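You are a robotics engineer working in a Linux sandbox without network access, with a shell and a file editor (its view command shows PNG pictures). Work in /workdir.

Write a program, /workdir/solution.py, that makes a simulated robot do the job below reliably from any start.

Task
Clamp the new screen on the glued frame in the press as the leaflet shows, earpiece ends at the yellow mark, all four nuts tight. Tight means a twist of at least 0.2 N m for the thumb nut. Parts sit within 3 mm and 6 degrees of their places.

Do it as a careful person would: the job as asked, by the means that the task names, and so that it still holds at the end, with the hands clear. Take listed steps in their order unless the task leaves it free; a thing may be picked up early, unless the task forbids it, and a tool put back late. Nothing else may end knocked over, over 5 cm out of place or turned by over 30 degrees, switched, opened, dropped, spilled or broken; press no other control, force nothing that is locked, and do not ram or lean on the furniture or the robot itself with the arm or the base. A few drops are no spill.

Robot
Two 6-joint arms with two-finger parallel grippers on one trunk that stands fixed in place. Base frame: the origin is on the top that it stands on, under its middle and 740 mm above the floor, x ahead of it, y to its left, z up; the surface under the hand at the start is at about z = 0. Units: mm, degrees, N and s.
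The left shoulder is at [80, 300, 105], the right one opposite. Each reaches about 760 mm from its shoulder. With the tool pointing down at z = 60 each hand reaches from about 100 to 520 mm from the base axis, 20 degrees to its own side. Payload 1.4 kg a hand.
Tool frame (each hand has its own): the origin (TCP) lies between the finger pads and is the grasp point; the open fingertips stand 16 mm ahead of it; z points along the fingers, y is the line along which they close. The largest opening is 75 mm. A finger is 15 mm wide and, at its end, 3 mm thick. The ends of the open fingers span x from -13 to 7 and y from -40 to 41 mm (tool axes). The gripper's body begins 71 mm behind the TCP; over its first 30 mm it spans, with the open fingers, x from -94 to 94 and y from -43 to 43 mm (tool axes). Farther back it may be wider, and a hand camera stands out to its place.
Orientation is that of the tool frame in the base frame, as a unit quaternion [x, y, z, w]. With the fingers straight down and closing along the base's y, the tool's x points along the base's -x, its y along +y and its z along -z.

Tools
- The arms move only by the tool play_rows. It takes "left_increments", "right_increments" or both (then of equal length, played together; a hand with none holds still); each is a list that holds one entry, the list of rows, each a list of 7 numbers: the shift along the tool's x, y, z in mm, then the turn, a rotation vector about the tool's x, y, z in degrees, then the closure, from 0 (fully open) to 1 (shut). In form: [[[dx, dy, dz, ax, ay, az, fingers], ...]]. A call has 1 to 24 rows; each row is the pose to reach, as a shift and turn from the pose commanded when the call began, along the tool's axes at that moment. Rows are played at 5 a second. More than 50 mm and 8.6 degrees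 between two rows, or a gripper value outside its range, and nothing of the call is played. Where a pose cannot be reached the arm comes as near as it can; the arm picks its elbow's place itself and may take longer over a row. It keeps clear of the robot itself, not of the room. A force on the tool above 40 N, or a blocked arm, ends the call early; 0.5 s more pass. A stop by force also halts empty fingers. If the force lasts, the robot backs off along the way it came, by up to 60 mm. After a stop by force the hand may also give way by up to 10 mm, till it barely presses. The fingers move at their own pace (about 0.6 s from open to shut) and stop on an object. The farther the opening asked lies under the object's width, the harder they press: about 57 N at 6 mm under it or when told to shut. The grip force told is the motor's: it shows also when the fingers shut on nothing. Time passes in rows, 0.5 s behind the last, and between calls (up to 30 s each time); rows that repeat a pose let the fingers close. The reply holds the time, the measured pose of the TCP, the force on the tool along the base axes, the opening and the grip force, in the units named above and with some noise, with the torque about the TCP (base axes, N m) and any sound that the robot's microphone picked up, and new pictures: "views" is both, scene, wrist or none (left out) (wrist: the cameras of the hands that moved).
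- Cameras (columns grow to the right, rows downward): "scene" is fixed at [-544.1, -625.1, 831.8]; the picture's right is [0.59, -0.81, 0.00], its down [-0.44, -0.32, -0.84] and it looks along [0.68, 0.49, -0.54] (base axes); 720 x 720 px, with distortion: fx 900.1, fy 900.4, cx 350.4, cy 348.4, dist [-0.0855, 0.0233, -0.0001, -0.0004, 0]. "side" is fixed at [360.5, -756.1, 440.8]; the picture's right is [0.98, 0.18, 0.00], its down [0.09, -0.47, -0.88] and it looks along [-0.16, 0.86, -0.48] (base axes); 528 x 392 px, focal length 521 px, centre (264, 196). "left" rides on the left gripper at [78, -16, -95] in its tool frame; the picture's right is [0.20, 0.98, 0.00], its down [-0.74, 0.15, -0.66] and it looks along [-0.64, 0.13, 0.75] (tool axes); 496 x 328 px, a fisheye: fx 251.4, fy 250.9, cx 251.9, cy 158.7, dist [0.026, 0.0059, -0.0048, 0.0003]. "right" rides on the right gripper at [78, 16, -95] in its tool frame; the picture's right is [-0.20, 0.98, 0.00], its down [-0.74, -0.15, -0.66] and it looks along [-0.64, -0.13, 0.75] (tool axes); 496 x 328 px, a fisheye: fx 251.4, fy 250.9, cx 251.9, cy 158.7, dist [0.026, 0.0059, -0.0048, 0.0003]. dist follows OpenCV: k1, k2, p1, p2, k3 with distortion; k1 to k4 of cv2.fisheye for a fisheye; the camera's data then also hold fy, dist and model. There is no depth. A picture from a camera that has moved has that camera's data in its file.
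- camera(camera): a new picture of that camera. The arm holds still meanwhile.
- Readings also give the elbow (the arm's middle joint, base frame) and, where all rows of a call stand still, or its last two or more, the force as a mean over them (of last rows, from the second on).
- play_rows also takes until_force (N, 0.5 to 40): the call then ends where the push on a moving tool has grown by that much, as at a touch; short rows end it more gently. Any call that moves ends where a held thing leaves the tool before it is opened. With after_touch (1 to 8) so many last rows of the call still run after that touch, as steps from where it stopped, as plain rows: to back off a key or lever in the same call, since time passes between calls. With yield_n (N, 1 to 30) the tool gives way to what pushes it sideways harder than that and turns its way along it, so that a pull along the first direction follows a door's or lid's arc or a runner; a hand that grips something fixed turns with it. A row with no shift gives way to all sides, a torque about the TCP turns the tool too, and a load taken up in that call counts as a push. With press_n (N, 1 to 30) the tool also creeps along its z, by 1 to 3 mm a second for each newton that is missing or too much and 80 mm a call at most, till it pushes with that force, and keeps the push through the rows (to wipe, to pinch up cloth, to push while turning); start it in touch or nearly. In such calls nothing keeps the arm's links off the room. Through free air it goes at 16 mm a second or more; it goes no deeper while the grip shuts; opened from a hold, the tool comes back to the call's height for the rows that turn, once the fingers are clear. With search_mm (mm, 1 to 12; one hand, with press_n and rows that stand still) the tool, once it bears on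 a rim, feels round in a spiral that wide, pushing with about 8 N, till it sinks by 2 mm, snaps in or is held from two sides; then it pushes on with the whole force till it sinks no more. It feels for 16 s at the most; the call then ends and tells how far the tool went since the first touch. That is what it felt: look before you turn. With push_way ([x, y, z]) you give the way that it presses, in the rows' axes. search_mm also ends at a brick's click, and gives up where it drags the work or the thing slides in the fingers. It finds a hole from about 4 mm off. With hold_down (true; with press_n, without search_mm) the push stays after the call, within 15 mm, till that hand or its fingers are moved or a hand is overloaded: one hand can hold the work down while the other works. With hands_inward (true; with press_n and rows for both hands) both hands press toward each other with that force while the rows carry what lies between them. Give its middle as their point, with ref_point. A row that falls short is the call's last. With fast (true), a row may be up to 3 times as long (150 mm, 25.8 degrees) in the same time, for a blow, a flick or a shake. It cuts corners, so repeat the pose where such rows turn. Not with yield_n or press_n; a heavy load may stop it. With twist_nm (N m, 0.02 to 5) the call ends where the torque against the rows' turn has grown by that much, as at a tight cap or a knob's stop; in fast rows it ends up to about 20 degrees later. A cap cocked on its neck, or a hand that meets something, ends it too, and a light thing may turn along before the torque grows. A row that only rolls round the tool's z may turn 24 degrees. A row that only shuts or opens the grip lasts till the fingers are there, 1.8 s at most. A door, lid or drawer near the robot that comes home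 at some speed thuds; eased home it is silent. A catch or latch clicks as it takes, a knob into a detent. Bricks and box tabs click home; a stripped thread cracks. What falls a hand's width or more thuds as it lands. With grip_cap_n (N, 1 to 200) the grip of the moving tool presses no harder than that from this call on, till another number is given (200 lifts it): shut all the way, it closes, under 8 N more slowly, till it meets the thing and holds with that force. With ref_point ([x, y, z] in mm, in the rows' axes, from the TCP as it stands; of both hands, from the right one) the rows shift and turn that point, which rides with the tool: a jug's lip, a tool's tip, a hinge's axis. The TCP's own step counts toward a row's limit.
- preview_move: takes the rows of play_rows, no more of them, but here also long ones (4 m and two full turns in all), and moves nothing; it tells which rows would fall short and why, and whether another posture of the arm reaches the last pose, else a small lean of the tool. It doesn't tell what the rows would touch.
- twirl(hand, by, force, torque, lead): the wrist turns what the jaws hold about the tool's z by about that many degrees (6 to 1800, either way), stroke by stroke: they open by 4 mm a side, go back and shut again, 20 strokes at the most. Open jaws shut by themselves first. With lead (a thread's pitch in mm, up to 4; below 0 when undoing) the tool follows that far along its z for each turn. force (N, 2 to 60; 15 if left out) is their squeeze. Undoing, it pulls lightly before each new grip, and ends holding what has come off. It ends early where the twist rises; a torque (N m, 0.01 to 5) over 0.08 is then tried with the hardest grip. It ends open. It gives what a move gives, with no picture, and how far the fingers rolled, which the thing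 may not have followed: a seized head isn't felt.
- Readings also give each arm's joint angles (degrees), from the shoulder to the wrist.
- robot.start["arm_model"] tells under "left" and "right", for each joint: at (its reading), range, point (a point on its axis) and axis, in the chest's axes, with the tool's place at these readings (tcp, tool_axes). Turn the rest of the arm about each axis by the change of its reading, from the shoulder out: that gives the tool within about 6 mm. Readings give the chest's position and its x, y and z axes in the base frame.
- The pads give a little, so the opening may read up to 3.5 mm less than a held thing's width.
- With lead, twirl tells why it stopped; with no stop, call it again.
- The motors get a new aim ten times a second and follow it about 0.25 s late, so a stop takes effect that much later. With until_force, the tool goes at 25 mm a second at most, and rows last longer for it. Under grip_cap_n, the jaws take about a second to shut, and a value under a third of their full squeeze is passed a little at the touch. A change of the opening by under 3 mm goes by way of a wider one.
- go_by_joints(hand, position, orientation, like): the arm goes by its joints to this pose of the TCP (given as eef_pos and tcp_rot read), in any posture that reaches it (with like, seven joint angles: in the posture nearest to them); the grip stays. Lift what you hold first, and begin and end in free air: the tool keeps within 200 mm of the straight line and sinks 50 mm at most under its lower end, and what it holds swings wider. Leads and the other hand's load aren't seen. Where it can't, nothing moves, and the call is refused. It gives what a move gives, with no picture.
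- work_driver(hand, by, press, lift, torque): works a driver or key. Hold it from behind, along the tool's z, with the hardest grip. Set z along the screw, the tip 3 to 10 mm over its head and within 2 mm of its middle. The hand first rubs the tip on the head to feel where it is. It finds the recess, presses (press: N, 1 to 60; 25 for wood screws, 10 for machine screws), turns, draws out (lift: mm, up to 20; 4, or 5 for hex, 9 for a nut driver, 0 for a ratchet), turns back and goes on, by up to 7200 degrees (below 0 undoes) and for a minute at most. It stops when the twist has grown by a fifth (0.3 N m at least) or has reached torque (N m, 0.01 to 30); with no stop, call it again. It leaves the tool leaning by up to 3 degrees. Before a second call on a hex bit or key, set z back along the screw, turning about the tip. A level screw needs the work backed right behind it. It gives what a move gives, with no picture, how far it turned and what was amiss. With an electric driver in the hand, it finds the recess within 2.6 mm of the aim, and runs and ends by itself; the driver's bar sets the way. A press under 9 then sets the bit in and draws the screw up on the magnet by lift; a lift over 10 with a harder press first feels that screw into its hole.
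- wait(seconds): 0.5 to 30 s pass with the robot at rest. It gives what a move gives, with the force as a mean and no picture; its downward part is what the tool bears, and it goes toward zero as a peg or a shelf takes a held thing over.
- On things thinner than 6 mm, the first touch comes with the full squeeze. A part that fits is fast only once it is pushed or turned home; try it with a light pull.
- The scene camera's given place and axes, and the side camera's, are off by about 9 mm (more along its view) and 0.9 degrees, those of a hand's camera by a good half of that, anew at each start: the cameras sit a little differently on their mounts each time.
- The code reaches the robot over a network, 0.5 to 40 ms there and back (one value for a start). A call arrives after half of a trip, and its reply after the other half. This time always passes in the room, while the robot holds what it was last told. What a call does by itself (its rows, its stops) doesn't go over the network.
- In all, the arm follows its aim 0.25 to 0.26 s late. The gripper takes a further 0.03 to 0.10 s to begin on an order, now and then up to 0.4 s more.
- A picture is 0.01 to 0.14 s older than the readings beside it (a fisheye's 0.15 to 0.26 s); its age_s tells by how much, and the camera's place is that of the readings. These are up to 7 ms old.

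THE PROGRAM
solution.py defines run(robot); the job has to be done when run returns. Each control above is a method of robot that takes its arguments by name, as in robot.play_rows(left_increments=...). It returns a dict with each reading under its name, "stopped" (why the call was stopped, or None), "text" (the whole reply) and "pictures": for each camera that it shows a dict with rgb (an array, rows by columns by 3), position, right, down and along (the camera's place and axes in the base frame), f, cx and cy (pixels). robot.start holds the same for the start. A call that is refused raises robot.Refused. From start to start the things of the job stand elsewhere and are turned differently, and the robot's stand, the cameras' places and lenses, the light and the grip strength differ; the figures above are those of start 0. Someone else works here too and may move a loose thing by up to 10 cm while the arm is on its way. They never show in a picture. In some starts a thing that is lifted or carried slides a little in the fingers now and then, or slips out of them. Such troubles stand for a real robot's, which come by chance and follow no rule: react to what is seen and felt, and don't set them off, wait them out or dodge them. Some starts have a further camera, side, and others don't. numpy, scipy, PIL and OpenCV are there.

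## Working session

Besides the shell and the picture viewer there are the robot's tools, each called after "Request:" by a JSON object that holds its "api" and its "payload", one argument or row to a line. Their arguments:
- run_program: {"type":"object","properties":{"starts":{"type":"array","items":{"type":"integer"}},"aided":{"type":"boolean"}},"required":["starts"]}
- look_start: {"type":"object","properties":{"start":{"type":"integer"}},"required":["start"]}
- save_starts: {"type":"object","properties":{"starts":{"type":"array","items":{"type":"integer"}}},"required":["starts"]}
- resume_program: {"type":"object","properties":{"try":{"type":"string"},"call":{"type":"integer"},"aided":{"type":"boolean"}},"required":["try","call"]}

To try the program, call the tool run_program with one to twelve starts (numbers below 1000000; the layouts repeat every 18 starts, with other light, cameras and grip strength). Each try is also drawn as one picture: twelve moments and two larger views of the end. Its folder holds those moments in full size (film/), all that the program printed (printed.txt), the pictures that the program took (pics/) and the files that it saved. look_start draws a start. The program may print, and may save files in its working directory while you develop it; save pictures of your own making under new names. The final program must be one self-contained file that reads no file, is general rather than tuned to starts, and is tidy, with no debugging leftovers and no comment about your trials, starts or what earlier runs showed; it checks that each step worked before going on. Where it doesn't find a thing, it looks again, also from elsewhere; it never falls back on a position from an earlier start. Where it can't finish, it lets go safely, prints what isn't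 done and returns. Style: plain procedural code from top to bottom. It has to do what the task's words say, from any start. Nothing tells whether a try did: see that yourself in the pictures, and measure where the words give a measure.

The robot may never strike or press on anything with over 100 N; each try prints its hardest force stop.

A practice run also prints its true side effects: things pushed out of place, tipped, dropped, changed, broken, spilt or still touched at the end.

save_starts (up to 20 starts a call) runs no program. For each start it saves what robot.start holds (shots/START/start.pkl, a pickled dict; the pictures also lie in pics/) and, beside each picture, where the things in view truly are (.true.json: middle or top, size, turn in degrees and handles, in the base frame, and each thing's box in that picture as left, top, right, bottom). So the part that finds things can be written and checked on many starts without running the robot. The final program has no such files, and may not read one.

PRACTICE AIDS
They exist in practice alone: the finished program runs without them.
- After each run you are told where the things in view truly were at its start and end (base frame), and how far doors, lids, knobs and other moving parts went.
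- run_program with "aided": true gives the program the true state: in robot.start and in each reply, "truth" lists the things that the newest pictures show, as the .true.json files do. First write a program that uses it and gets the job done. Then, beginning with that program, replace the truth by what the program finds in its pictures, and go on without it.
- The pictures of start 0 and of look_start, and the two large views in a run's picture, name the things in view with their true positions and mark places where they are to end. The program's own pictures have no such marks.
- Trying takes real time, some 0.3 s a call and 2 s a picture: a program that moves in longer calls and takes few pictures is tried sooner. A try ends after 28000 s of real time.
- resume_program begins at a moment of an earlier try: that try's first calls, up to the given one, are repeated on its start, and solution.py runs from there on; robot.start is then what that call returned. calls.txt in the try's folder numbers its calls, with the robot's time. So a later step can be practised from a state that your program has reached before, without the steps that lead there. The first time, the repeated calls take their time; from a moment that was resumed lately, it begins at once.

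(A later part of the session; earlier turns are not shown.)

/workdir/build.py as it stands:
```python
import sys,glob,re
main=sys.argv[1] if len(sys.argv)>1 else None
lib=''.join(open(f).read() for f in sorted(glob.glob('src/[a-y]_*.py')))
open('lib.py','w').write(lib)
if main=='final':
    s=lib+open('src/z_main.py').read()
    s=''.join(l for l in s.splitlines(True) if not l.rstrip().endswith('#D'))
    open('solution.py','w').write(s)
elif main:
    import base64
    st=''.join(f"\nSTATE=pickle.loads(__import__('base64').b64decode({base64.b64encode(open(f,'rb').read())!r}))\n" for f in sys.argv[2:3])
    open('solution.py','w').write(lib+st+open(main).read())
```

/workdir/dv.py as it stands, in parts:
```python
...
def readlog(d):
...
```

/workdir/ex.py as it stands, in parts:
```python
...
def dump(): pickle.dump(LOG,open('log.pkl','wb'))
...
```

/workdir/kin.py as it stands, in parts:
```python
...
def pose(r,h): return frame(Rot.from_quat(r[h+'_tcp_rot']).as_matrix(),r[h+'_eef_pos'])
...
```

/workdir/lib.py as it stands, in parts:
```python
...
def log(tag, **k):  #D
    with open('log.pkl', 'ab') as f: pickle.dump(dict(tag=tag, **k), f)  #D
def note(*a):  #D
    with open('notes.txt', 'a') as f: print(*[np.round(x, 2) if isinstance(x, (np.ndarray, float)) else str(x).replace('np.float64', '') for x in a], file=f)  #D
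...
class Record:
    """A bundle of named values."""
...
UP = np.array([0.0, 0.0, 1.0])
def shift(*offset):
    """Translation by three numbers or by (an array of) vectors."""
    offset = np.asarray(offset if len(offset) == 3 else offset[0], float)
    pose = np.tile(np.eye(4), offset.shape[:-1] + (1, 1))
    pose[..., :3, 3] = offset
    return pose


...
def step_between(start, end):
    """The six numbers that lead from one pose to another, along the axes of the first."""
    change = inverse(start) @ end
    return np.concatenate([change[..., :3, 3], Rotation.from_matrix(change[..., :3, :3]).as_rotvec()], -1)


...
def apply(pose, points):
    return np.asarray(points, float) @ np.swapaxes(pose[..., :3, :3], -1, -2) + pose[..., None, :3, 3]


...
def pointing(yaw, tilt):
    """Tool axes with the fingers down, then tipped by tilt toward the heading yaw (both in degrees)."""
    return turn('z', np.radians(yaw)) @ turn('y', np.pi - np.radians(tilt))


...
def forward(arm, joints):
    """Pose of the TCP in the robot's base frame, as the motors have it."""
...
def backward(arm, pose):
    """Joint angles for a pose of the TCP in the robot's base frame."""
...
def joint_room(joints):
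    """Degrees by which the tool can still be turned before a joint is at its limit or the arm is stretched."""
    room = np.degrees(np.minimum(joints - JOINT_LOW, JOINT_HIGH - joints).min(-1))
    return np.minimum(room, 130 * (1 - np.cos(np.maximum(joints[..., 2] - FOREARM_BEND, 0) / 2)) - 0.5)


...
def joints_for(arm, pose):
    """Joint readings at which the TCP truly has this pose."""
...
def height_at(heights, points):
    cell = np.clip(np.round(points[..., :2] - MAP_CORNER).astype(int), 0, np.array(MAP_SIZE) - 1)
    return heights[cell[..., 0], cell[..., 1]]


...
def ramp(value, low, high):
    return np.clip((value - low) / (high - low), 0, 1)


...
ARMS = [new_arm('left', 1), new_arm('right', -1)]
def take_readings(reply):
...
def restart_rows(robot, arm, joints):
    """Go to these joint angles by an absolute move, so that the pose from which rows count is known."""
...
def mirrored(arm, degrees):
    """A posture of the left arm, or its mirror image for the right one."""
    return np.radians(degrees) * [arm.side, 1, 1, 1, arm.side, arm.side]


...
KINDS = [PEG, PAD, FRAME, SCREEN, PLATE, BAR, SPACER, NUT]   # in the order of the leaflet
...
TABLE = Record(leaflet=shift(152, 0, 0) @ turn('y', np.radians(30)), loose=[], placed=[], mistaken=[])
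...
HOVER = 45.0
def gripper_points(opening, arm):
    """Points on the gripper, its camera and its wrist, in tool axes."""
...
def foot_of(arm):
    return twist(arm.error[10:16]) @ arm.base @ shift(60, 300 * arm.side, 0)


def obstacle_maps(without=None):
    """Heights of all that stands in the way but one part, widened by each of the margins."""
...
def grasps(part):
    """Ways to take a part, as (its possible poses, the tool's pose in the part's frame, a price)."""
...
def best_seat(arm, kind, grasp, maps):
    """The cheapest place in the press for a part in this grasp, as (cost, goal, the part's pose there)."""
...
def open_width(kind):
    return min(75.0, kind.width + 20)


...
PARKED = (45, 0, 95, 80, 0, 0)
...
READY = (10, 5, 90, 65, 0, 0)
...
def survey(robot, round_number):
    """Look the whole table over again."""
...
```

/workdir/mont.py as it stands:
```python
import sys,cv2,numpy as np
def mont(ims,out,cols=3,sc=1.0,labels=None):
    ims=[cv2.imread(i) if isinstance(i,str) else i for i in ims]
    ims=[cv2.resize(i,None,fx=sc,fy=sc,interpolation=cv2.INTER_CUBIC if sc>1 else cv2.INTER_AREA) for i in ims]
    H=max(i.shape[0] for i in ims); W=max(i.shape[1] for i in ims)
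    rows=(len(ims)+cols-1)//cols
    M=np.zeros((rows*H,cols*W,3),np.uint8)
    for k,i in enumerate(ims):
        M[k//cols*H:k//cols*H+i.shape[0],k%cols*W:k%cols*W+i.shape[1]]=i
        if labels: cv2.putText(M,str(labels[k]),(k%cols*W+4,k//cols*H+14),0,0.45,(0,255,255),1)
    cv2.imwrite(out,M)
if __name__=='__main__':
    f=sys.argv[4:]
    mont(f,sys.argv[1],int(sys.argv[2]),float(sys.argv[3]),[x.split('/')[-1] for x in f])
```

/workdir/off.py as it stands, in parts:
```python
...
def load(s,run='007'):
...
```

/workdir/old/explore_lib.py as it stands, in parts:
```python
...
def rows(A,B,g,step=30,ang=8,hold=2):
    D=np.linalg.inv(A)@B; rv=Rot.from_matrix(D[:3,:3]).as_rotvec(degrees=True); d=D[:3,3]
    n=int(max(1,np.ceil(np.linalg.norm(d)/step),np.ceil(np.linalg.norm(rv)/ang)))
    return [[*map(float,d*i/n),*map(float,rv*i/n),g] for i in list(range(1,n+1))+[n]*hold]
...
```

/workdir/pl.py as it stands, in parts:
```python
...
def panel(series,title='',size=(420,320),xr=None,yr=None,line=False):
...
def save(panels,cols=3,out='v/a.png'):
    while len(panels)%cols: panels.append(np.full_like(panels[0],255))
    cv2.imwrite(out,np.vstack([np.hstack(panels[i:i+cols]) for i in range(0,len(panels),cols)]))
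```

```bash
cd /workdir; ls -l --time-style=full-iso runs/013_start15/pics | awk '{print $7,$9}' | sed -n '2p;4p;8p;16p;30p'; ls runs/013_start15/film; head -3 runs/013_start15/calls.txt; python3 - <<'E'
from dv import *
for d in ('010_start3','010_start7'):
    L,P=readlog(d)
    for e in [e for e in L if e['tag']=='preview'][:3]: print(e['r'].keys(), e['r']['text'][:700],'\n')
E
```

```text
00:00:00.000000000 689_left.json
00:00:00.000000000 699_left.json
00:00:00.000000000 716_left.json
00:00:00.000000000 749_left.json
00:00:00.000000000 821_left.json
00_1332s.png
01_1332s.png
02_1402s.png
03_1402s.png
04_1478s.png
05_1478s.png
06_1562s.png
07_1562s.png
08_1645s.png
09_1645s.png
10_1684s.png
11_1684s.png
1 1.0 s go_by_joints
2 3.4 s play_rows
3 4.1 s play_rows
dict_keys(['stopped', 'text', 'right hand would fall short', 'truth']) right hand would fall short: row 2, 3, 4, 5, 6, 7, 8, 9, 10, 11, 12, 13, 16, 17, 18, 19, 20 (row 2: the arm would meet the robot's body; short by 184.0 mm and 5.0 degrees; no clear posture reaches the last pose from here) 

dict_keys(['stopped', 'text', 'right hand would fall short', 'truth']) right hand would fall short: row 1, 2, 3, 4, 5, 6, 7, 8, 9, 10, 13, 14, 15, 16, 17, 18, 19, 20 (row 1: the arm would meet the robot's body; short by 270.0 mm and 78.0 degrees; no clear posture reaches the last pose from here) 

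dict_keys(['stopped', 'text', 'right hand would fall short', 'truth']) right hand would fall short: row 1, 2, 3, 4, 5, 6, 7, 12, 13, 14, 15, 16 (row 1: the arm would meet the robot's body; short by 108.0 mm and 16.0 degrees; another posture of the arm reaches the last pose) 

dict_keys(['stopped', 'text', 'right hand would fall short', 'truth']) right hand would fall short: row 2, 3, 4, 5, 6, 7, 8, 9, 10, 11, 12, 13, 16, 17, 18, 19, 20 (row 2: the arm would meet the robot's body; short by 184.0 mm and 5.0 degrees; no clear posture reaches the last pose from here) 

dict_keys(['stopped', 'text', 'right hand would fall short', 'truth']) right hand would fall short: row 1, 2, 3, 4, 5, 6, 7, 8, 9, 10, 13, 14, 15, 16, 17, 18, 19, 20 (row 1: the arm would meet the robot's body; short by 270.0 mm and 78.0 degrees; no clear posture reaches the last pose from here) 

dict_keys(['stopped', 'text', 'right hand would fall short', 'truth']) right hand would fall short: row 1, 2, 3, 4, 6, 7, 8, 9, 10, 12, 13, 14, 15, 16 (row 1: the arm would meet the robot's body; short by 108.0 mm and 16.0 degrees; another posture of the arm reaches the last pose) 
```

View /workdir/runs/013_start15/film.png

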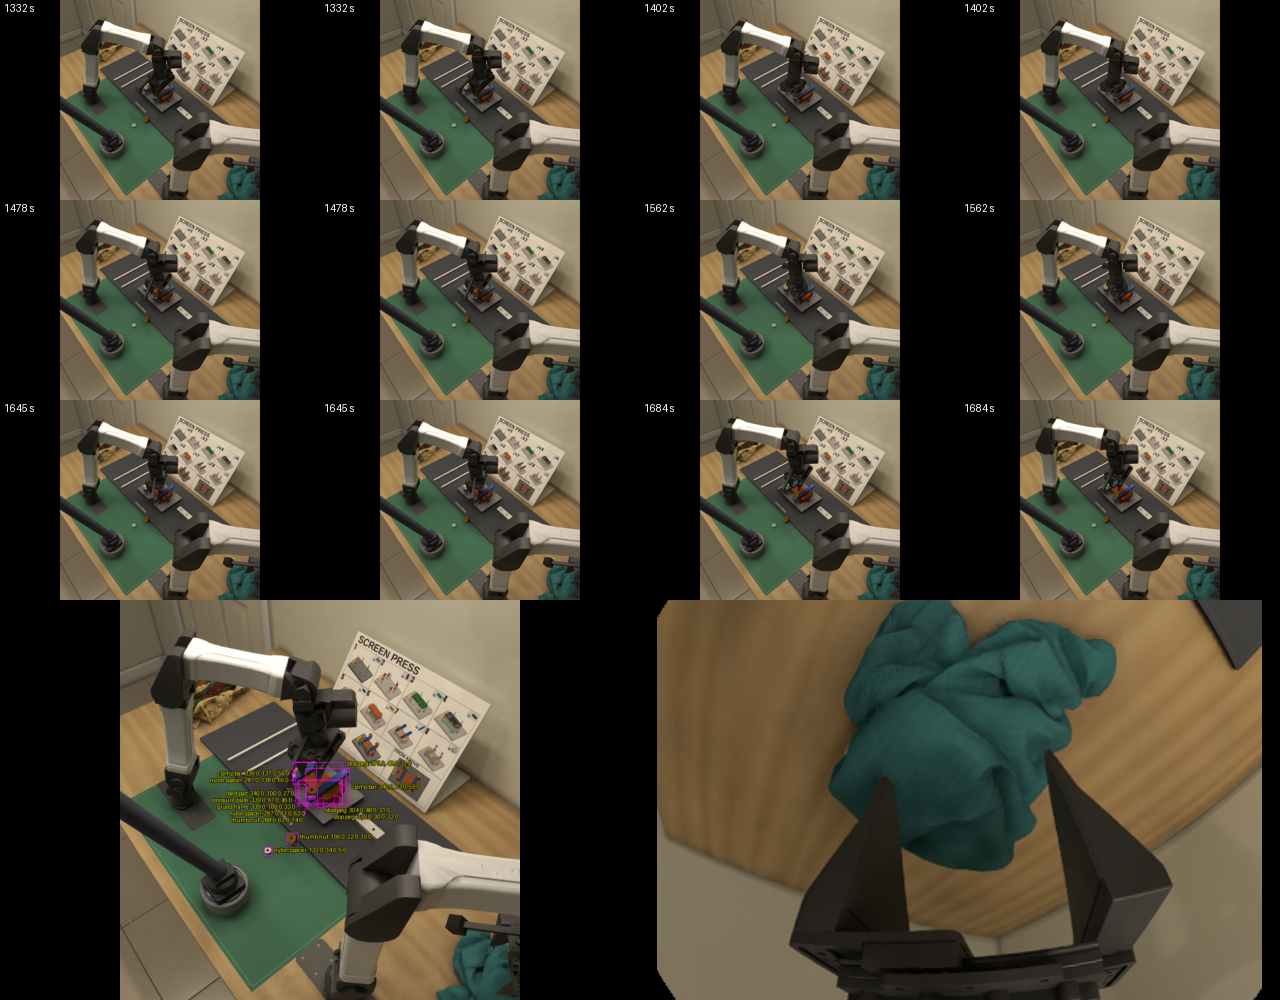

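```bash
cd /workdir && cat > t49.py <<'E'
from dv import *
import pl
arm=ARMS[1]; pts=gripper_points(37,arm)
L,P=readlog('010_start3'); rows=[]
for e in L:
    if e['tag']!='preview': continue
    t=e['r']['text']; m=re.search(r'row ([\d, ]+) \(',t); bad=set(int(x) for x in m.group(1).split(',')) if m else set()
    for k,T in enumerate(e['poses']):
        p=apply(T,pts); q=backward(arm,T); r=np.hypot(p[:,0]-60,p[:,1]+300)
        low=p[:,2]<160
        # upper arm segment
        a=np.array([60+20*np.cos(q[0]),-300+20*np.sin(q[0]),105]); u=np.array([np.sin(q[1])*np.cos(q[0]),np.sin(q[1])*np.sin(q[0]),np.cos(q[1])])
        s=np.clip((p-a)@u,0,264); du=np.linalg.norm(p-a-s[:,None]*u,axis=1).min()
        rows.append((k+1 in bad,(k in bad),r[low].min(),du,*np.degrees(q),np.hypot(T[0,3]-60,T[1,3]+300),T[2,3]))
R=np.array(rows,float); b=R[:,0]>0; pb=R[:,1]>0
print(len(R),b.sum())
S=lambda i,j:[R[~b][:,[i,j]],R[b&~pb][:,[i,j]],R[b&pb][:,[i,j]]]
pl.save([pl.panel(S(2,3),'col dist vs upper dist (blue ok, red first bad, green bad after bad)'),pl.panel(S(6,7),'J3 vs J4'),pl.panel(S(2,6),'col vs J3'),pl.panel(S(8,9),'J5 vs J6'),pl.panel(S(10,2),'r vs col'),pl.panel(S(4,2),'J1 vs col')])
print([e['r']['text'][-150:] for e in L if e['tag']=='preview'][3:12])
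E
python3 t49.py
```

```text
320 239
[" 6, 7, 8, 15, 16, 17 (row 2: the arm would meet the robot's body; short by 117.0 mm and 3.0 degrees; another posture of the arm reaches the last pose)", "4, 16, 17, 18, 19, 20 (row 2: the arm would meet the robot's body; short by 16.0 mm and 1.0 degrees; another posture of the arm reaches the last pose)", ", 16, 17, 18, 19, 20 (row 7: the arm would meet the robot's body; short by 123.0 mm and 5.0 degrees; another posture of the arm reaches the last pose)", " 10, 11, 12, 15, 20 (row 1: the arm would meet the robot's body; short by 121.0 mm and 42.0 degrees; another posture of the arm reaches the last pose)", "3, 15, 16, 17, 18, 19 (row 2: the arm would meet the robot's body; short by 29.0 mm and 3.0 degrees; another posture of the arm reaches the last pose)", ", 16, 17, 18, 19, 20 (row 4: the arm would meet the robot's body; short by 216.0 mm and 4.0 degrees; another posture of the arm reaches the last pose)", ", 14, 15, 16, 19, 20 (row 4: the arm would meet the robot's body; short by 161.0 mm and 8.0 degrees; no clear posture reaches the last pose from here)", 'mm and 1.0 degrees; no clear posture reaches the last pose from here; it does with the tool turned by [-21.0, 21.0, -1.0] degrees about the base axes)', " 16, 17, 18, 19, 20 (row 1: the arm would meet the robot's body; short by 107.0 mm and 32.0 degrees; another posture of the arm reaches the last pose)"]
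```

View /workdir/v/a.png

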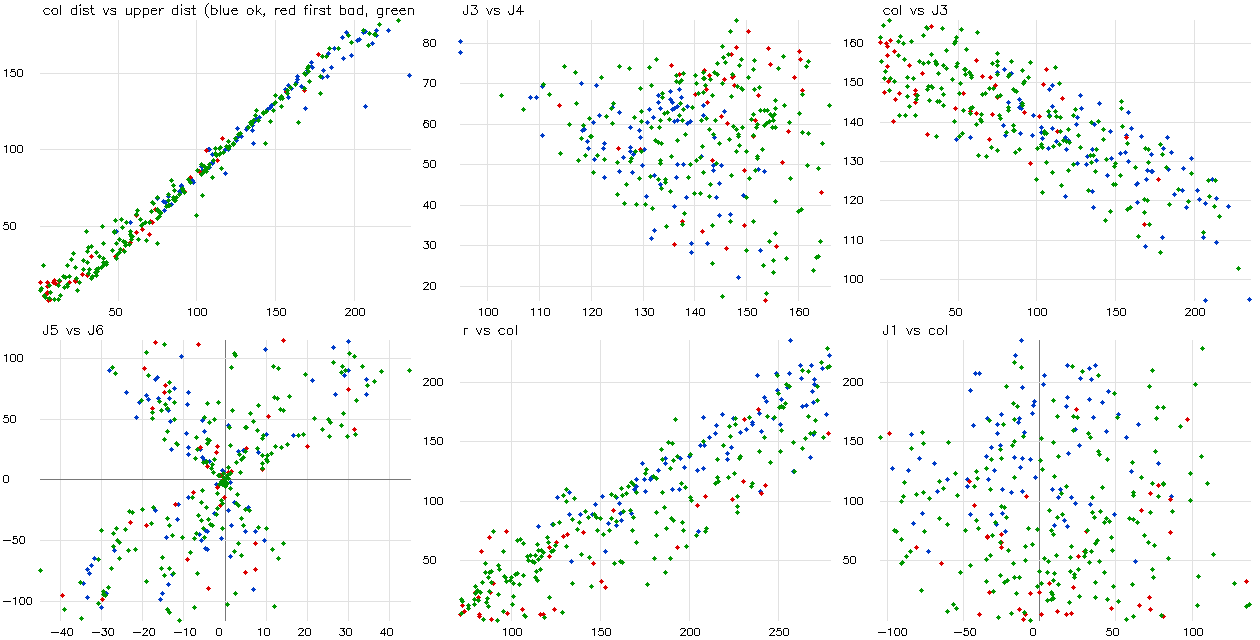

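```bash
cd /workdir && cat > m_exp.py <<'E'


def run(robot):
    take_readings(robot.start); arm = ARMS[1]
    restart_rows(robot, arm, mirrored(arm, READY))
    for z in (20, 65):
        for tilt in (-30, -15, 0, 14, 28, 42):
            for yaw in (-110, -80, -50, -25, 0, 25, 50, 80, 110):
                poses = [shift(60 + r, -300, z) @ pointing(yaw, tilt) for r in np.arange(300, 70, -10)]
                poses = [T for T in poses if joint_room(backward(arm, T)) > 1]
                if len(poses) < 3: continue
                st = step_between(forward(arm, arm.command), np.array(poses))
                try:
                    r = robot.preview_move(right_increments=[np.column_stack([st[:, :3], np.degrees(st[:, 3:]), np.full(len(st), 0.4)]).tolist()])
                    log('preview', poses=poses, z=z, tilt=tilt, yaw=yaw, text=r['text'])
                except robot.Refused as e: note('refused', e)
    # the pole in the middle
    for yaw in (-60, 0, 60, 120, 180):
        for tilt in (0, 14, 35):
            for way in (0, -45, -90):
                poses = [shift(r * np.cos(np.radians(way)), r * np.sin(np.radians(way)) , 20) @ pointing(yaw, tilt) for r in np.arange(230 if way > -60 else 140, 10, -10)]
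                poses = [T for T in poses if joint_room(backward(arm, T)) > 1]
                if len(poses) < 3: continue
                st = step_between(forward(arm, arm.command), np.array([shift(250, -150, 120) @ pointing(yaw / 2, 10)] + poses))
                try:
                    r = robot.preview_move(right_increments=[np.column_stack([st[:, :3], np.degrees(st[:, 3:]), np.full(len(st), 0.4)]).tolist()])
                    log('pole', poses=poses, way=way, tilt=tilt, yaw=yaw, text=r['text'])
                except robot.Refused as e: note('refused', e)
E
python3 build.py m_exp.py
```

```text
(no output)
```

Request:
{"api": "run_program", "payload": {
  "starts": [3],
  "aided": true
}}

```text
start 3: the program ran to its end; ended at 3 s after 138 calls; force stops 0; side effects: none; picture: runs/014_start3/film.png
truly, at the start (base frame, mm): bed pad middle [430.0, 305.0, 18.0], turned -90.0 degrees; glued frame middle [340.0, 305.0, 19.0], turned -90.0 degrees; new screen middle [250.0, 305.0, 17.0], turned -90.0 degrees; pressure plate middle [448.0, -279.0, 14.0], turned -51.0 degrees; stop peg middle [218.0, 46.0, 25.0], turned -4.0 degrees; stop peg middle [332.0, -176.0, 25.0], turned 25.0 degrees; stop peg middle [431.0, -99.0, 25.0], turned 107.0 degrees; stop peg middle [438.0, -15.0, 25.0], turned 109.0 degrees; stop peg middle [129.0, -104.0, 17.0], turned 173.0 degrees; stop peg middle [221.0, -84.0, 25.0], turned -97.0 degrees; clamp bar middle [340.0, 405.0, 13.0], turned -90.0 degrees; clamp bar middle [340.0, 455.0, 13.0], turned -90.0 degrees; nylon spacer middle [235.0, -146.0, 13.0], turned -69.0 degrees; nylon spacer middle [452.0, 38.0, 13.0], turned -26.0 degrees; nylon spacer middle [342.0, -302.0, 5.0], turned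 120.0 degrees; nylon spacer middle [540.0, -194.0, 5.0], turned -162.0 degrees
truly, at the end (base frame, mm): bed pad middle [430.0, 305.0, 18.0], turned -90.0 degrees; glued frame middle [340.0, 305.0, 19.0], turned -90.0 degrees; new screen middle [250.0, 305.0, 17.0], turned -90.0 degrees; pressure plate middle [448.0, -279.0, 14.0], turned -51.0 degrees; stop peg middle [218.0, 46.0, 25.0], turned -4.0 degrees; stop peg middle [332.0, -176.0, 25.0], turned 25.0 degrees; stop peg middle [431.0, -99.0, 25.0], turned 107.0 degrees; stop peg middle [438.0, -15.0, 25.0], turned 109.0 degrees; stop peg middle [129.0, -104.0, 17.0], turned 173.0 degrees; stop peg middle [221.0, -84.0, 25.0], turned -97.0 degrees; clamp bar middle [340.0, 405.0, 13.0], turned -90.0 degrees; clamp bar middle [340.0, 455.0, 13.0], turned -90.0 degrees; nylon spacer middle [235.0, -146.0, 13.0], turned -69.0 degrees; nylon spacer middle [452.0, 38.0, 13.0], turned -26.0 degrees; nylon spacer middle [342.0, -302.0, 5.0], turned 120.0 degrees; nylon spacer middle [540.0, -194.0, 5.0], turned -162.0 degrees
```

```bash
cd /workdir && cat > t49.py <<'E'
from dv import *
arm=ARMS[1]; pts=gripper_points(45,arm)
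L,P=readlog('014_start3'); out={}
for e in L:
    m=re.search(r'row ([\d, ]+) \(',e['text']); k=int(m.group(1).split(',')[0])-1 if m else None
    if e['tag']=='preview':
        T=e['poses'][k-1 if k else -1]; p=apply(T,pts); r=np.hypot(p[:,0]-60,p[:,1]+300); q=backward(arm,T)
        a=np.array([60+20*np.cos(q[0]),-300+20*np.sin(q[0]),105]); u=np.array([np.sin(q[1])*np.cos(q[0]),np.sin(q[1])*np.sin(q[0]),np.cos(q[1])])
        s=np.clip((p-a)@u,0,264); du=np.linalg.norm(p-a-s[:,None]*u,axis=1).min()
        out.setdefault((e['z'],e['tilt']),[]).append(f"{e['yaw']:4d}:{'' if k else '!' if k==0 else '<'}{T[0,3]-60:.0f}/{r[p[:,2]<160].min():.0f}/{du:.0f}/{np.degrees(q[2]):.0f}")
    else:
        T=e['poses'][k-2 if k and k>1 else -1]; p=apply(T,pts)
        out.setdefault(('pole',e['way'],e['yaw']),[]).append(f"{e['tilt']}:{'<' if k is None else '!' if k<2 else ''}{np.hypot(*T[:2,3]):.0f}/{np.hypot(p[:,0]+45,p[:,1]).min():.0f}")
for k,v in out.items(): print(k,*v)
E
python3 t49.py
```

```text
(20, -30) -110:140/76/58/152  -80:110/70/57/145  -50:<80/53/58/143  -25:<80/55/39/139    0:110/75/45/131   25:110/70/42/133   50:110/65/45/137   80:110/70/57/145  110:140/76/58/152
(20, -15) -110:140/76/57/152  -80:120/70/56/147  -50:<80/55/50/148  -25:90/47/38/144    0:140/72/51/133   25:140/69/49/134   50:120/61/52/141   80:120/70/56/147  110:140/76/57/152
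(20, 0) -110:140/76/58/150  -80:130/74/57/149  -50:110/72/54/149  -25:120/59/50/146    0:170/74/55/136   25:160/64/46/139   50:120/61/53/147   80:130/74/57/149  110:140/76/58/150
(20, 14) -110:140/76/57/147  -80:140/82/64/149  -50:120/60/42/152  -25:140/67/55/150    0:200/83/65/141   25:190/77/59/143   50:120/60/42/152   80:130/72/54/150  110:140/76/57/147
(20, 28)  -80:130/72/54/150  -50:130/54/35/155  -25:130/47/50/158    0:210/80/72/151   25:190/67/59/152   50:130/54/35/155   80:130/72/54/150
(20, 42)  -80:<150/92/74/146  -50:130/45/30/157  -25:180/44/56/162    0:190/37/47/165   25:180/44/56/162   50:160/72/57/156   80:<150/92/74/146
(65, -30) -110:140/76/58/145  -80:120/79/61/137  -50:90/63/56/135  -25:<80/60/42/134    0:90/80/34/130   25:100/80/38/129   50:90/63/34/135   80:120/79/61/137  110:140/76/58/145
(65, -15) -110:140/76/58/143  -80:120/70/56/139  -50:100/75/58/137  -25:<80/40/39/138    0:110/53/35/132   25:110/51/34/133   50:100/49/45/137   80:120/70/56/139  110:140/76/58/143
(65, 0) -110:140/76/61/141  -80:130/74/60/139  -50:110/72/56/140  -25:<80/36/39/142    0:140/52/41/134   25:140/52/42/134   50:110/55/54/140   80:130/74/60/139  110:140/76/61/141
(65, 14) -110:130/66/58/139  -80:130/72/56/140  -50:120/67/53/142  -25:90/38/41/145    0:180/63/52/136   25:170/58/49/137   50:120/64/53/142   80:130/72/56/140  110:130/66/58/139
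(65, 28)  -80:130/72/55/141  -50:130/54/50/145  -25:130/57/45/148    0:210/80/60/142   25:200/76/57/142   50:140/64/59/144   80:140/82/64/139
(65, 42)  -80:<150/92/74/138  -50:140/55/47/147  -25:150/66/51/153    0:220/84/67/152   25:210/81/65/150   50:140/55/47/147   80:<150/92/74/138
('pole', 0, -60) 0:<210/205
('pole', -45, -60) 0:<180/136
('pole', 0, 0) 0:110/59 14:150/78 35:190/99
('pole', -45, 0) 0:90/36 14:100/38 35:130/43
('pole', -90, 0) 0:!20/10 14:!20/10
('pole', 0, 60) 0:100/95 14:110/83 35:120/73
('pole', -45, 60) 0:110/84 14:!20/2 35:!20/3
('pole', -90, 60) 0:!20/1 14:130/49 35:!20/1
('pole', 0, 120) 0:120/82 14:110/78 35:100/75
('pole', -45, 120) 0:140/63 14:110/50 35:70/40
('pole', -90, 120) 0:!20/2 14:!20/2 35:!20/3
('pole', 0, 180) 0:!20/6 14:!20/0 35:!20/21
('pole', -45, 180) 0:!20/0 14:!20/1 35:!20/12
('pole', -90, 180) 0:!20/3 14:!20/3 35:!20/3
```

```bash
cd /workdir; cat off.py t25.py t33.py t34.py; ls -la v/*.pkl
```

```text
from lib import *
import lib
from mont import mont
S12=(0,2,3,4,5,7,9,10,12,14,15,17)
def load(s,run='007'):
    L=pickle.load(open(f'runs/{run}_start{s}/log.pkl','rb')); P=[e for e in L if e['tag']=='pic']; arms=[new_arm('left',1),new_arm('right',-1)]; lib.ARMS[:]=arms; out=[]
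    for k,arm in enumerate(arms):
        V=[]
        for e in P[12*k+2:12*k+12]:
            arm.mount=e['mount']; arm.joints=e['q']; arm.opening=e['w']; V.append(make_view(arm,e['pic']))
        assert calibrate_arm(arm,V); out+=V
    tr=L[0]['truth']; pad=[t for t in tr if t['name']=='bed pad'][0]['centre']; O=np.array([pad[0]-90,pad[1]-205,0])
    return arms,out,[dict(t,c=np.array(t['centre'])-O) for t in tr],O,L
def bgr(v,sc=1):
    im=np.clip(v.rgb,0,255).astype(np.uint8)[...,::-1].copy()
    return cv2.resize(im,None,fx=sc,fy=sc,interpolation=cv2.INTER_CUBIC) if sc!=1 else im
from off import *
D={s:load(s)[:4] for s in S12}; pickle.dump(D,open('v/survey.pkl','wb'))
ims=[];lab=[]
for s,k in((0,18),(3,19),(4,19),(14,18),(7,8),(17,16)):
    ims.append(bgr(D[s][1][k])); lab.append(s)
mont(ims,'v/a.png',3,1.33,lab)
from off import *
D=pickle.load(open('v/survey.pkl','rb')); L0=TABLE.leaflet; R={}
for s,(arms,V,tr,O) in D.items():
    lib.ARMS[:]=arms; TABLE.leaflet=L0; TABLE.loose=[]; TABLE.placed=[]; find_leaflet(V); find_parts(V)
    R[s]=(TABLE.leaflet,[(KINDS.index(p.kind),p.pose,p.merit) for p in TABLE.loose])
    print(s,[sum(p.kind is k for p in TABLE.loose) for k in KINDS],[min([round(p.merit,2) for p in TABLE.loose if p.kind is k]+[9]) for k in KINDS],[ (p.kind.name[-5:],p.pose[:3,3].round().tolist(),round(np.degrees(np.arccos(p.pose[2,2])))) for p in TABLE.loose if p.kind is NUT and p.pose[2,2]<.98],[round(p.pose[1,1],2) for p in TABLE.loose if not p.kind.symmetric])
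pickle.dump(R,open('v/found.pkl','wb'))
from off import *
import sys
D=pickle.load(open('v/survey.pkl','rb')); R=pickle.load(open('v/found.pkl','rb'))
def tl(G): return round(np.degrees(np.arctan2(G[0,2]*np.sign(G[1,1]) if abs(G[1,1])>.5 else -G[1,2]*np.sign(G[0,1]),-G[2,2])))
for s,(arms,V,tr,O) in D.items():
    if len(sys.argv)>1 and str(s) not in sys.argv: continue
    lib.ARMS[:]=arms; [setattr(a,"joints",mirrored(a,PARKED)) for a in arms]; TABLE.leaflet=R[s][0]; TABLE.loose=[Record(kind=KINDS[k],pose=T) for k,T,m in R[s][1]]; TABLE.placed=[]; o=[]; t0=time.time()
    for k in KINDS:
        for p in [p for p in TABLE.loose if p.kind is k]:
            pl=plan_move(p,arms); g=free_goals(k)[0]
            if pl is None: o.append(f'{k.name[-5:]}:NONE{p.pose[:2,3].round().astype(int).tolist()}t{np.degrees(np.arccos(p.pose[2,2])):.0f}')
            else:
                o.append(f'{"" if pl.direct else "*"}{pl.arm.name[0]}{tl(pl.grasp)}/{pl.cost:.0f}')
                if pl.direct: g=best_seat(pl.arm,k,pl.grasp,obstacle_maps(p))[1]
            TABLE.loose.remove(p); TABLE.placed.append(Record(kind=k,pose=g))
        o.append('|')
    print(s,O[:2],' '.join(o),round(time.time()-t0))
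-rw-r--r-- 1 agent agent  36465332 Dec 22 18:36 v/fing.pkl
-rw-r--r-- 1 agent agent     46069 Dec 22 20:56 v/found.pkl
-rw-r--r-- 1 agent agent      1461 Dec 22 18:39 v/mounts.pkl
-rw-r--r-- 1 agent agent  62592243 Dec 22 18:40 v/press.pkl
-rw-r--r-- 1 agent agent 547056044 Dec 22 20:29 v/survey.pkl
-rw-r--r-- 1 agent agent     42991 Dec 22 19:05 v/truth.pkl
```

```bash
cd /workdir && cat > t50.py <<'E'
from off import *
D=pickle.load(open('v/survey.pkl','rb')); pickle.dump({s:(a,None,tr,O) for s,(a,V,tr,O) in D.items()},open('v/arms.pkl','wb'))
E
python3 t50.py; sed -i "s#v/survey.pkl#v/arms.pkl#" t34.py; python3 build.py; python3 t34.py; python3 - <<'E'
from lib import *
R=pickle.load(open('v/found.pkl','rb'))
for s,(l,parts) in R.items():
    print(s,[(KINDS[k].name[-5:],T[:3,3].round().tolist(),T[:3,2].round(2).tolist()) for k,T,m in parts if T[2,2]<0.99])
E
```

```text
0 [390. 100.] l7/1 l0/1 r14/2 l0/1 l21/2 l35/3 | l7/4 | l7/3 | l7/3 | r28/5 | l7/1 l7/1 | r21/1 r28/2 r35/3 l35/3 | r-10/2 l21/1 l14/1 l21/1 | 5
2 [390. 100.] r14/1 r-10/3 r21/2 r35/3 r28/5 l21/2 | l7/4 | l7/3 | l7/3 | r28/5 | l7/1 l14/1 | l7/1 r21/1 pacer:NONE[222, -246]t90 *r-47/9 | r21/1 r28/3 l14/1 l21/2 | 7
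3 [340. 100.] r7/1 l7/1 l0/1 l21/2 l7/1 r21/2 | l7/3 | l7/3 | l7/3 | r28/3 | l7/1 l7/1 | r14/1 l14/1 l21/1 r28/2 | l7/1 l0/1 r28/2 l14/1 | 5
4 [340. 150.] l7/1 l7/1 r35/3 l7/1 l0/2 p peg:NONE[-167, -101]t91 | l7/3 | l7/3 | l7/3 | r35/4 | l7/1 l7/1 | r21/2 r28/4 l7/1 *r-55/8 | l7/1 l7/1 l7/1 b nut:NONE[95, 494]t45 | 8
5 [390. 100.] r21/1 r28/3 r-10/3 l42/3 l21/3 l-10/2 | l7/4 | l7/3 | l7/3 | l7/2 | l28/3 l14/1 | l7/1 r21/1 *l-46/9 r35/3 | r21/1 l21/1 l28/2 l21/2 | 6
7 [390.  50.] r7/1 r7/2 r21/2 r28/2 r28/5 r42/6 | l7/4 | l7/4 | l7/4 | r21/5 | l7/1 l7/1 | r14/1 l7/1 l28/3 r-20/3 | r28/2 r21/2 r-20/3 l28/2 | 4
9 [390. 100.] l7/1 l21/2 p peg:NONE[217, -246]t0 r7/2 r21/2 l-43/5 | l7/4 | l7/3 | l7/3 | r28/5 | p bar:NONE[-67, 384]t27 l7/1 | l7/1 r21/2 l7/1 r35/3 | l21/1 l28/2 r35/3 l14/1 | 13
10 [390. -50.] r7/1 r14/1 r7/1 r7/2 l28/3 r35/4 | l21/4 | l21/4 | l21/4 | plate:NONE[147, -297]t11 | l14/1 l35/3 | r7/1 r7/1 r14/1 r28/2 | r0/1 b nut:NONE[-78, -379]t0 r-10/1 r21/2 | 11
12 [390. 100.] l7/1 r21/2 l21/2 r-10/2 l7/2 r42/3 | l7/4 | l7/3 | l7/3 | r35/6 | l7/1 l7/1 | l7/1 r21/2 *l-46/9 r35/3 | l7/1 r21/1 l14/1 l21/1 | 6
14 [340.  50.] r7/1 r0/2 l14/1 r14/2 r21/4 *r-10/11 | l7/3 | l7/3 | l7/3 | r28/7 | l-30/7 l7/1 | r7/1 r21/2 r21/1 l7/1 | l7/1 r14/1 r21/1 r28/2 | 13
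15 [340. 100.] l28/2 r7/1 l7/1 r7/2 l7/2 r14/2 | l7/3 | l7/3 | l7/3 | r28/3 | l7/1 l7/1 | l7/1 l7/1 l14/1 l21/2 | l0/1 r-20/3 l7/1 *r-20/6 | 6
17 [340. -50.] r7/1 l7/1 r7/1 r7/1 r0/1 p peg:NONE[-206, -272]t0 | l14/4 | l14/4 | l14/4 | r7/3 | l7/1 l28/2 | r0/1 r7/1 l21/2 r21/1 | r7/1 r7/1 r7/1 r14/1 | 6
0 [('pacer', [-117.0, -386.0, 10.0], [0.18, -0.41, 0.9]), ('pacer', [7.0, -386.0, 11.0], [-0.15, -0.59, 0.8])]
2 [('pacer', [222.0, -246.0, 8.0], [0.95, -0.32, 0.0]), ('pacer', [-145.0, -145.0, 8.0], [1.0, -0.01, 0.01])]
3 [('b nut', [-144.0, -137.0, 12.0], [-0.71, -0.01, 0.7])]
4 [('p peg', [-167.0, -101.0, 6.0], [-1.0, 0.09, -0.01]), ('b nut', [95.0, 494.0, 12.0], [0.31, 0.63, 0.71]), ('pacer', [-149.0, -296.0, 8.0], [1.0, 0.05, -0.01])]
5 [('p bar', [-147.0, 318.0, 12.0], [-0.11, -0.2, 0.97]), ('pacer', [-238.0, -257.0, 8.0], [0.78, 0.62, 0.0])]
7 [('b nut', [-106.0, -229.0, 19.0], [0.49, 0.51, 0.71]), ('pacer', [-142.0, -341.0, 10.0], [-0.6, 0.05, 0.8])]
9 [('p bar', [-67.0, 384.0, 12.0], [-0.0, 0.45, 0.89]), ('b nut', [-143.0, -295.0, 14.0], [-0.7, -0.02, 0.71]), ('p peg', [-156.0, -50.0, 6.0], [-0.88, 0.47, -0.02])]
10 [('plate', [147.0, -297.0, 12.0], [0.19, 0.0, 0.98]), ('b nut', [-144.0, -146.0, 12.0], [-0.7, -0.01, 0.71]), ('b nut', [-150.0, -200.0, 13.0], [-0.67, 0.23, 0.71])]
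12 [('pacer', [-265.0, -315.0, 8.0], [0.58, 0.81, -0.0])]
14 [('b nut', [-104.0, -301.0, 21.0], [0.69, 0.14, 0.71])]
15 [('b nut', [-144.0, -78.0, 12.0], [-0.7, 0.0, 0.71])]
17 []
```

```bash
cd /workdir && cat > t51.py <<'E'
from off import *
import sys
D=pickle.load(open('v/arms.pkl','rb')); R=pickle.load(open('v/found.pkl','rb'))
def tl(G): return round(np.degrees(np.arctan2(G[0,2]*np.sign(G[1,1]) if abs(G[1,1])>.5 else -G[1,2]*np.sign(G[0,1]),-G[2,2])))
def setup(s,xy):
    arms,V,tr,O=D[s]; lib.ARMS[:]=arms; [setattr(a,"joints",mirrored(a,PARKED)) for a in arms]; TABLE.leaflet=R[s][0]
    parts=[Record(kind=KINDS[k],pose=T) for k,T,m in R[s][1]]; p=min(parts,key=lambda p:np.linalg.norm(p.pose[:2,3]-xy)); ki=KINDS.index(p.kind)
    TABLE.loose=[q for q in parts if q is p or KINDS.index(q.kind)>ki]; TABLE.placed=[Record(kind=k,pose=g) for k in KINDS[:ki] for g in k.goals]
    return p
if __name__=='__main__':
  for s,xy in((2,(222,-246)),(9,(217,-246)),(4,(-167,-101)),(9,(-67,384)),(10,(147,-297)),(10,(-78,-379)),(17,(-206,-272))):
    p=setup(s,xy); maps=obstacle_maps(p); print('##',s,p.kind.name,p.pose[:3,3],'leaflet',TABLE.leaflet[:3,3],'feet',[foot_of(a)[:2,3].round() for a in ARMS],'near',[(q.kind.name[-5:],(q.pose[:2,3]-p.pose[:2,3]).round().tolist()) for q in TABLE.loose if q is not p and np.linalg.norm(q.pose[:2,3]-p.pose[:2,3])<130]); res=[]
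    for arm in ARMS:
        pts=gripper_points(open_width(p.kind),arm); rem=ramp(np.linalg.norm(pts-[0,0,10],axis=1),15,90)
        for poses,G,price in grasps(p):
            T=poses@G; room=np.minimum(joint_room(joints_for(arm,T)),joint_room(joints_for(arm,shift(HOVER*UP)@T))+2)
            for t,r in zip(T,room):
                if r>-3:
                    pl=apply(t,pts); gap=pl[:,2]-height_at(maps[0],pl)-3*rem; k=gap.argmin()
                    res.append((min(gap[k],0)+min(r-1.5,0),arm.name,tl(G),round(r,1),round(gap[k],1),pts[k].round(),pl[k].round(),G))
    res.sort(key=lambda r:-r[0])
    for r in res[:4]: print('  ',*r[1:7],'seat',[round(best_seat(a,p.kind,r[7],maps)[0],1) for a in ARMS if a.name==r[1]])
E
python3 t51.py
```

```text
## 2 spacer [ 222.21 -245.78    7.99] leaflet [157.09   6.2    6.67] feet [array([-342.,  203.]), array([-327., -399.])] near []
   right 138 17.0 -73.1 [ -1.  31. -26.] [ 208. -208.   34.] seat [np.float64(inf)]
   right -42 17.0 -73.1 [ -1.  31. -26.] [ 208. -208.   34.] seat [np.float64(5.7)]
   right 134 13.5 -73.6 [-21.  34. -33.] [ 219. -209.   55.] seat [np.float64(inf)]
   right -46 13.5 -73.6 [-21.  34. -33.] [ 219. -209.   55.] seat [np.float64(5.8)]
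## 9 stop peg [ 217.49 -246.32   22.  ] leaflet [153.51  -0.23   6.62] feet [array([-325.,  199.]), array([-320., -397.])] near [('pacer', [-104.0, -66.0])]
   right 42 0.4 13.8 [  6. -19.  16.] [ 236. -250.   14.] seat [np.float64(0.5)]
   right 42 4.2 -1.6 [-91.  16. -51.] [ 212. -216.  128.] seat [np.float64(0.5)]
   left 7 -0.5 -0.3 [   8.   30. -150.] [ 242. -212.  178.] seat [np.float64(0.0)]
   left 0 -2.1 13.8 [ -6. -19.  16.] [ 201. -256.   14.] seat [np.float64(0.0)]
## 4 stop peg [-167.32 -100.73    6.03] leaflet [157.4   -0.81   6.68] feet [array([-286.,  150.]), array([-271., -459.])] near [('b nut', [-25.0, -31.0])]
   left -111 14.9 1.1 [ -6. -19.  16.] [-168. -120.    1.] seat [np.float64(inf)]
   left -56 41.3 1.3 [  6. -19.  16.] [-169. -120.    2.] seat [np.float64(inf)]
   left -51 39.7 1.3 [  6. -19.  16.] [-168. -120.    2.] seat [np.float64(inf)]
   right -111 17.1 1.1 [ -6. -19.  16.] [-168. -120.    1.] seat [np.float64(inf)]
## 9 clamp bar [-66.91 383.79  11.65] leaflet [153.51  -0.23   6.62] feet [array([-325.,  199.]), array([-320., -397.])] near []
   left 42 38.4 -0.1 [ 6. 22. 16.] [-41. 400.   0.] seat [np.float64(0.1)]
   left 35 33.8 -0.1 [ 6. 22. 16.] [-43. 400.   0.] seat [np.float64(0.1)]
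   left 28 26.7 -0.2 [ 6. 22. 16.] [-44. 400.   0.] seat [np.float64(0.1)]
   left 21 20.0 -0.2 [ 6. 22. 16.] [-45. 400.   0.] seat [np.float64(0.2)]
## 10 pressure plate [ 146.73 -297.02   11.95] leaflet [160.98  15.71   6.16] feet [array([-318.,  348.]), array([-332., -250.])] near []
   left 35 -0.5 -0.2 [ 6. 40. 16.] [ 185. -313.    1.] seat [np.float64(1.3)]
   left 28 -0.5 -0.3 [ 6. 40. 16.] [ 185. -312.    1.] seat [np.float64(1.3)]
   left 21 -0.5 -0.3 [ 6. 40. 16.] [ 185. -310.    1.] seat [np.float64(1.5)]
   left 14 -0.5 -0.3 [ 6. 40. 16.] [ 185. -309.    1.] seat [np.float64(3.8)]
## 10 thumb nut [ -78.29 -378.89   10.  ] leaflet [160.98  15.71   6.16] feet [array([-318.,  348.]), array([-332., -250.])] near []
   right -30 24.2 -2.1 [-10. -27.  12.] [ -52. -378.    6.] seat [np.float64(0.0)]
   right 7 4.1 -2.8 [ -0. -26.  16.] [ -52. -379.    6.] seat [np.float64(0.0)]
   right 0 26.6 -3.5 [  6. -26.  16.] [-104. -372.    5.] seat [np.float64(0.0)]
   right 7 32.1 -3.5 [ 6. 26. 16.] [ -85. -353.    5.] seat [np.float64(0.0)]
## 17 stop peg [-205.66 -272.31   22.  ] leaflet [153.69   0.27   6.28] feet [array([-271.,  349.]), array([-266., -248.])] near [('pacer', [28.0, 91.0]), ('b nut', [92.0, 3.0])]
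   right -20 11.9 -24.1 [ 81.  27. -81.] [-243. -229.  135.] seat [np.float64(0.0)]
   right -10 13.6 -34.3 [ 81.  27. -81.] [-250. -214.  125.] seat [np.float64(0.0)]
   right -10 13.6 -34.3 [ 81.  27. -81.] [-259. -223.  125.] seat [np.float64(0.0)]
   right -10 13.6 -34.3 [ 81.  27. -81.] [-267. -233.  125.] seat [np.float64(0.0)]
```

```bash
cd /workdir && ls shots | head -30; python3 - <<'E'
from mont import mont
import cv2,glob
ims=[];lab=[]
for s in (2,9,10,17):
    for c in ('scene','side'):
        f=glob.glob(f'shots/{s}/pics/*{c}.png')
        if f:
            im=cv2.imread(f[0]); im=im[100:560,60:700] if c=='scene' else cv2.resize(im,(640,460))
            ims.append(im); lab.append(f'{s} {c}')
print(lab); mont(ims[:6],'v/a.png',2,1,lab[:6])
E
```

```text
0
1
10
11
12
13
14
15
16
17
2
3
4
5
6
7
8
9
['2 scene', '2 side', '9 scene', '9 side', '10 scene', '10 side', '17 scene', '17 side']
```

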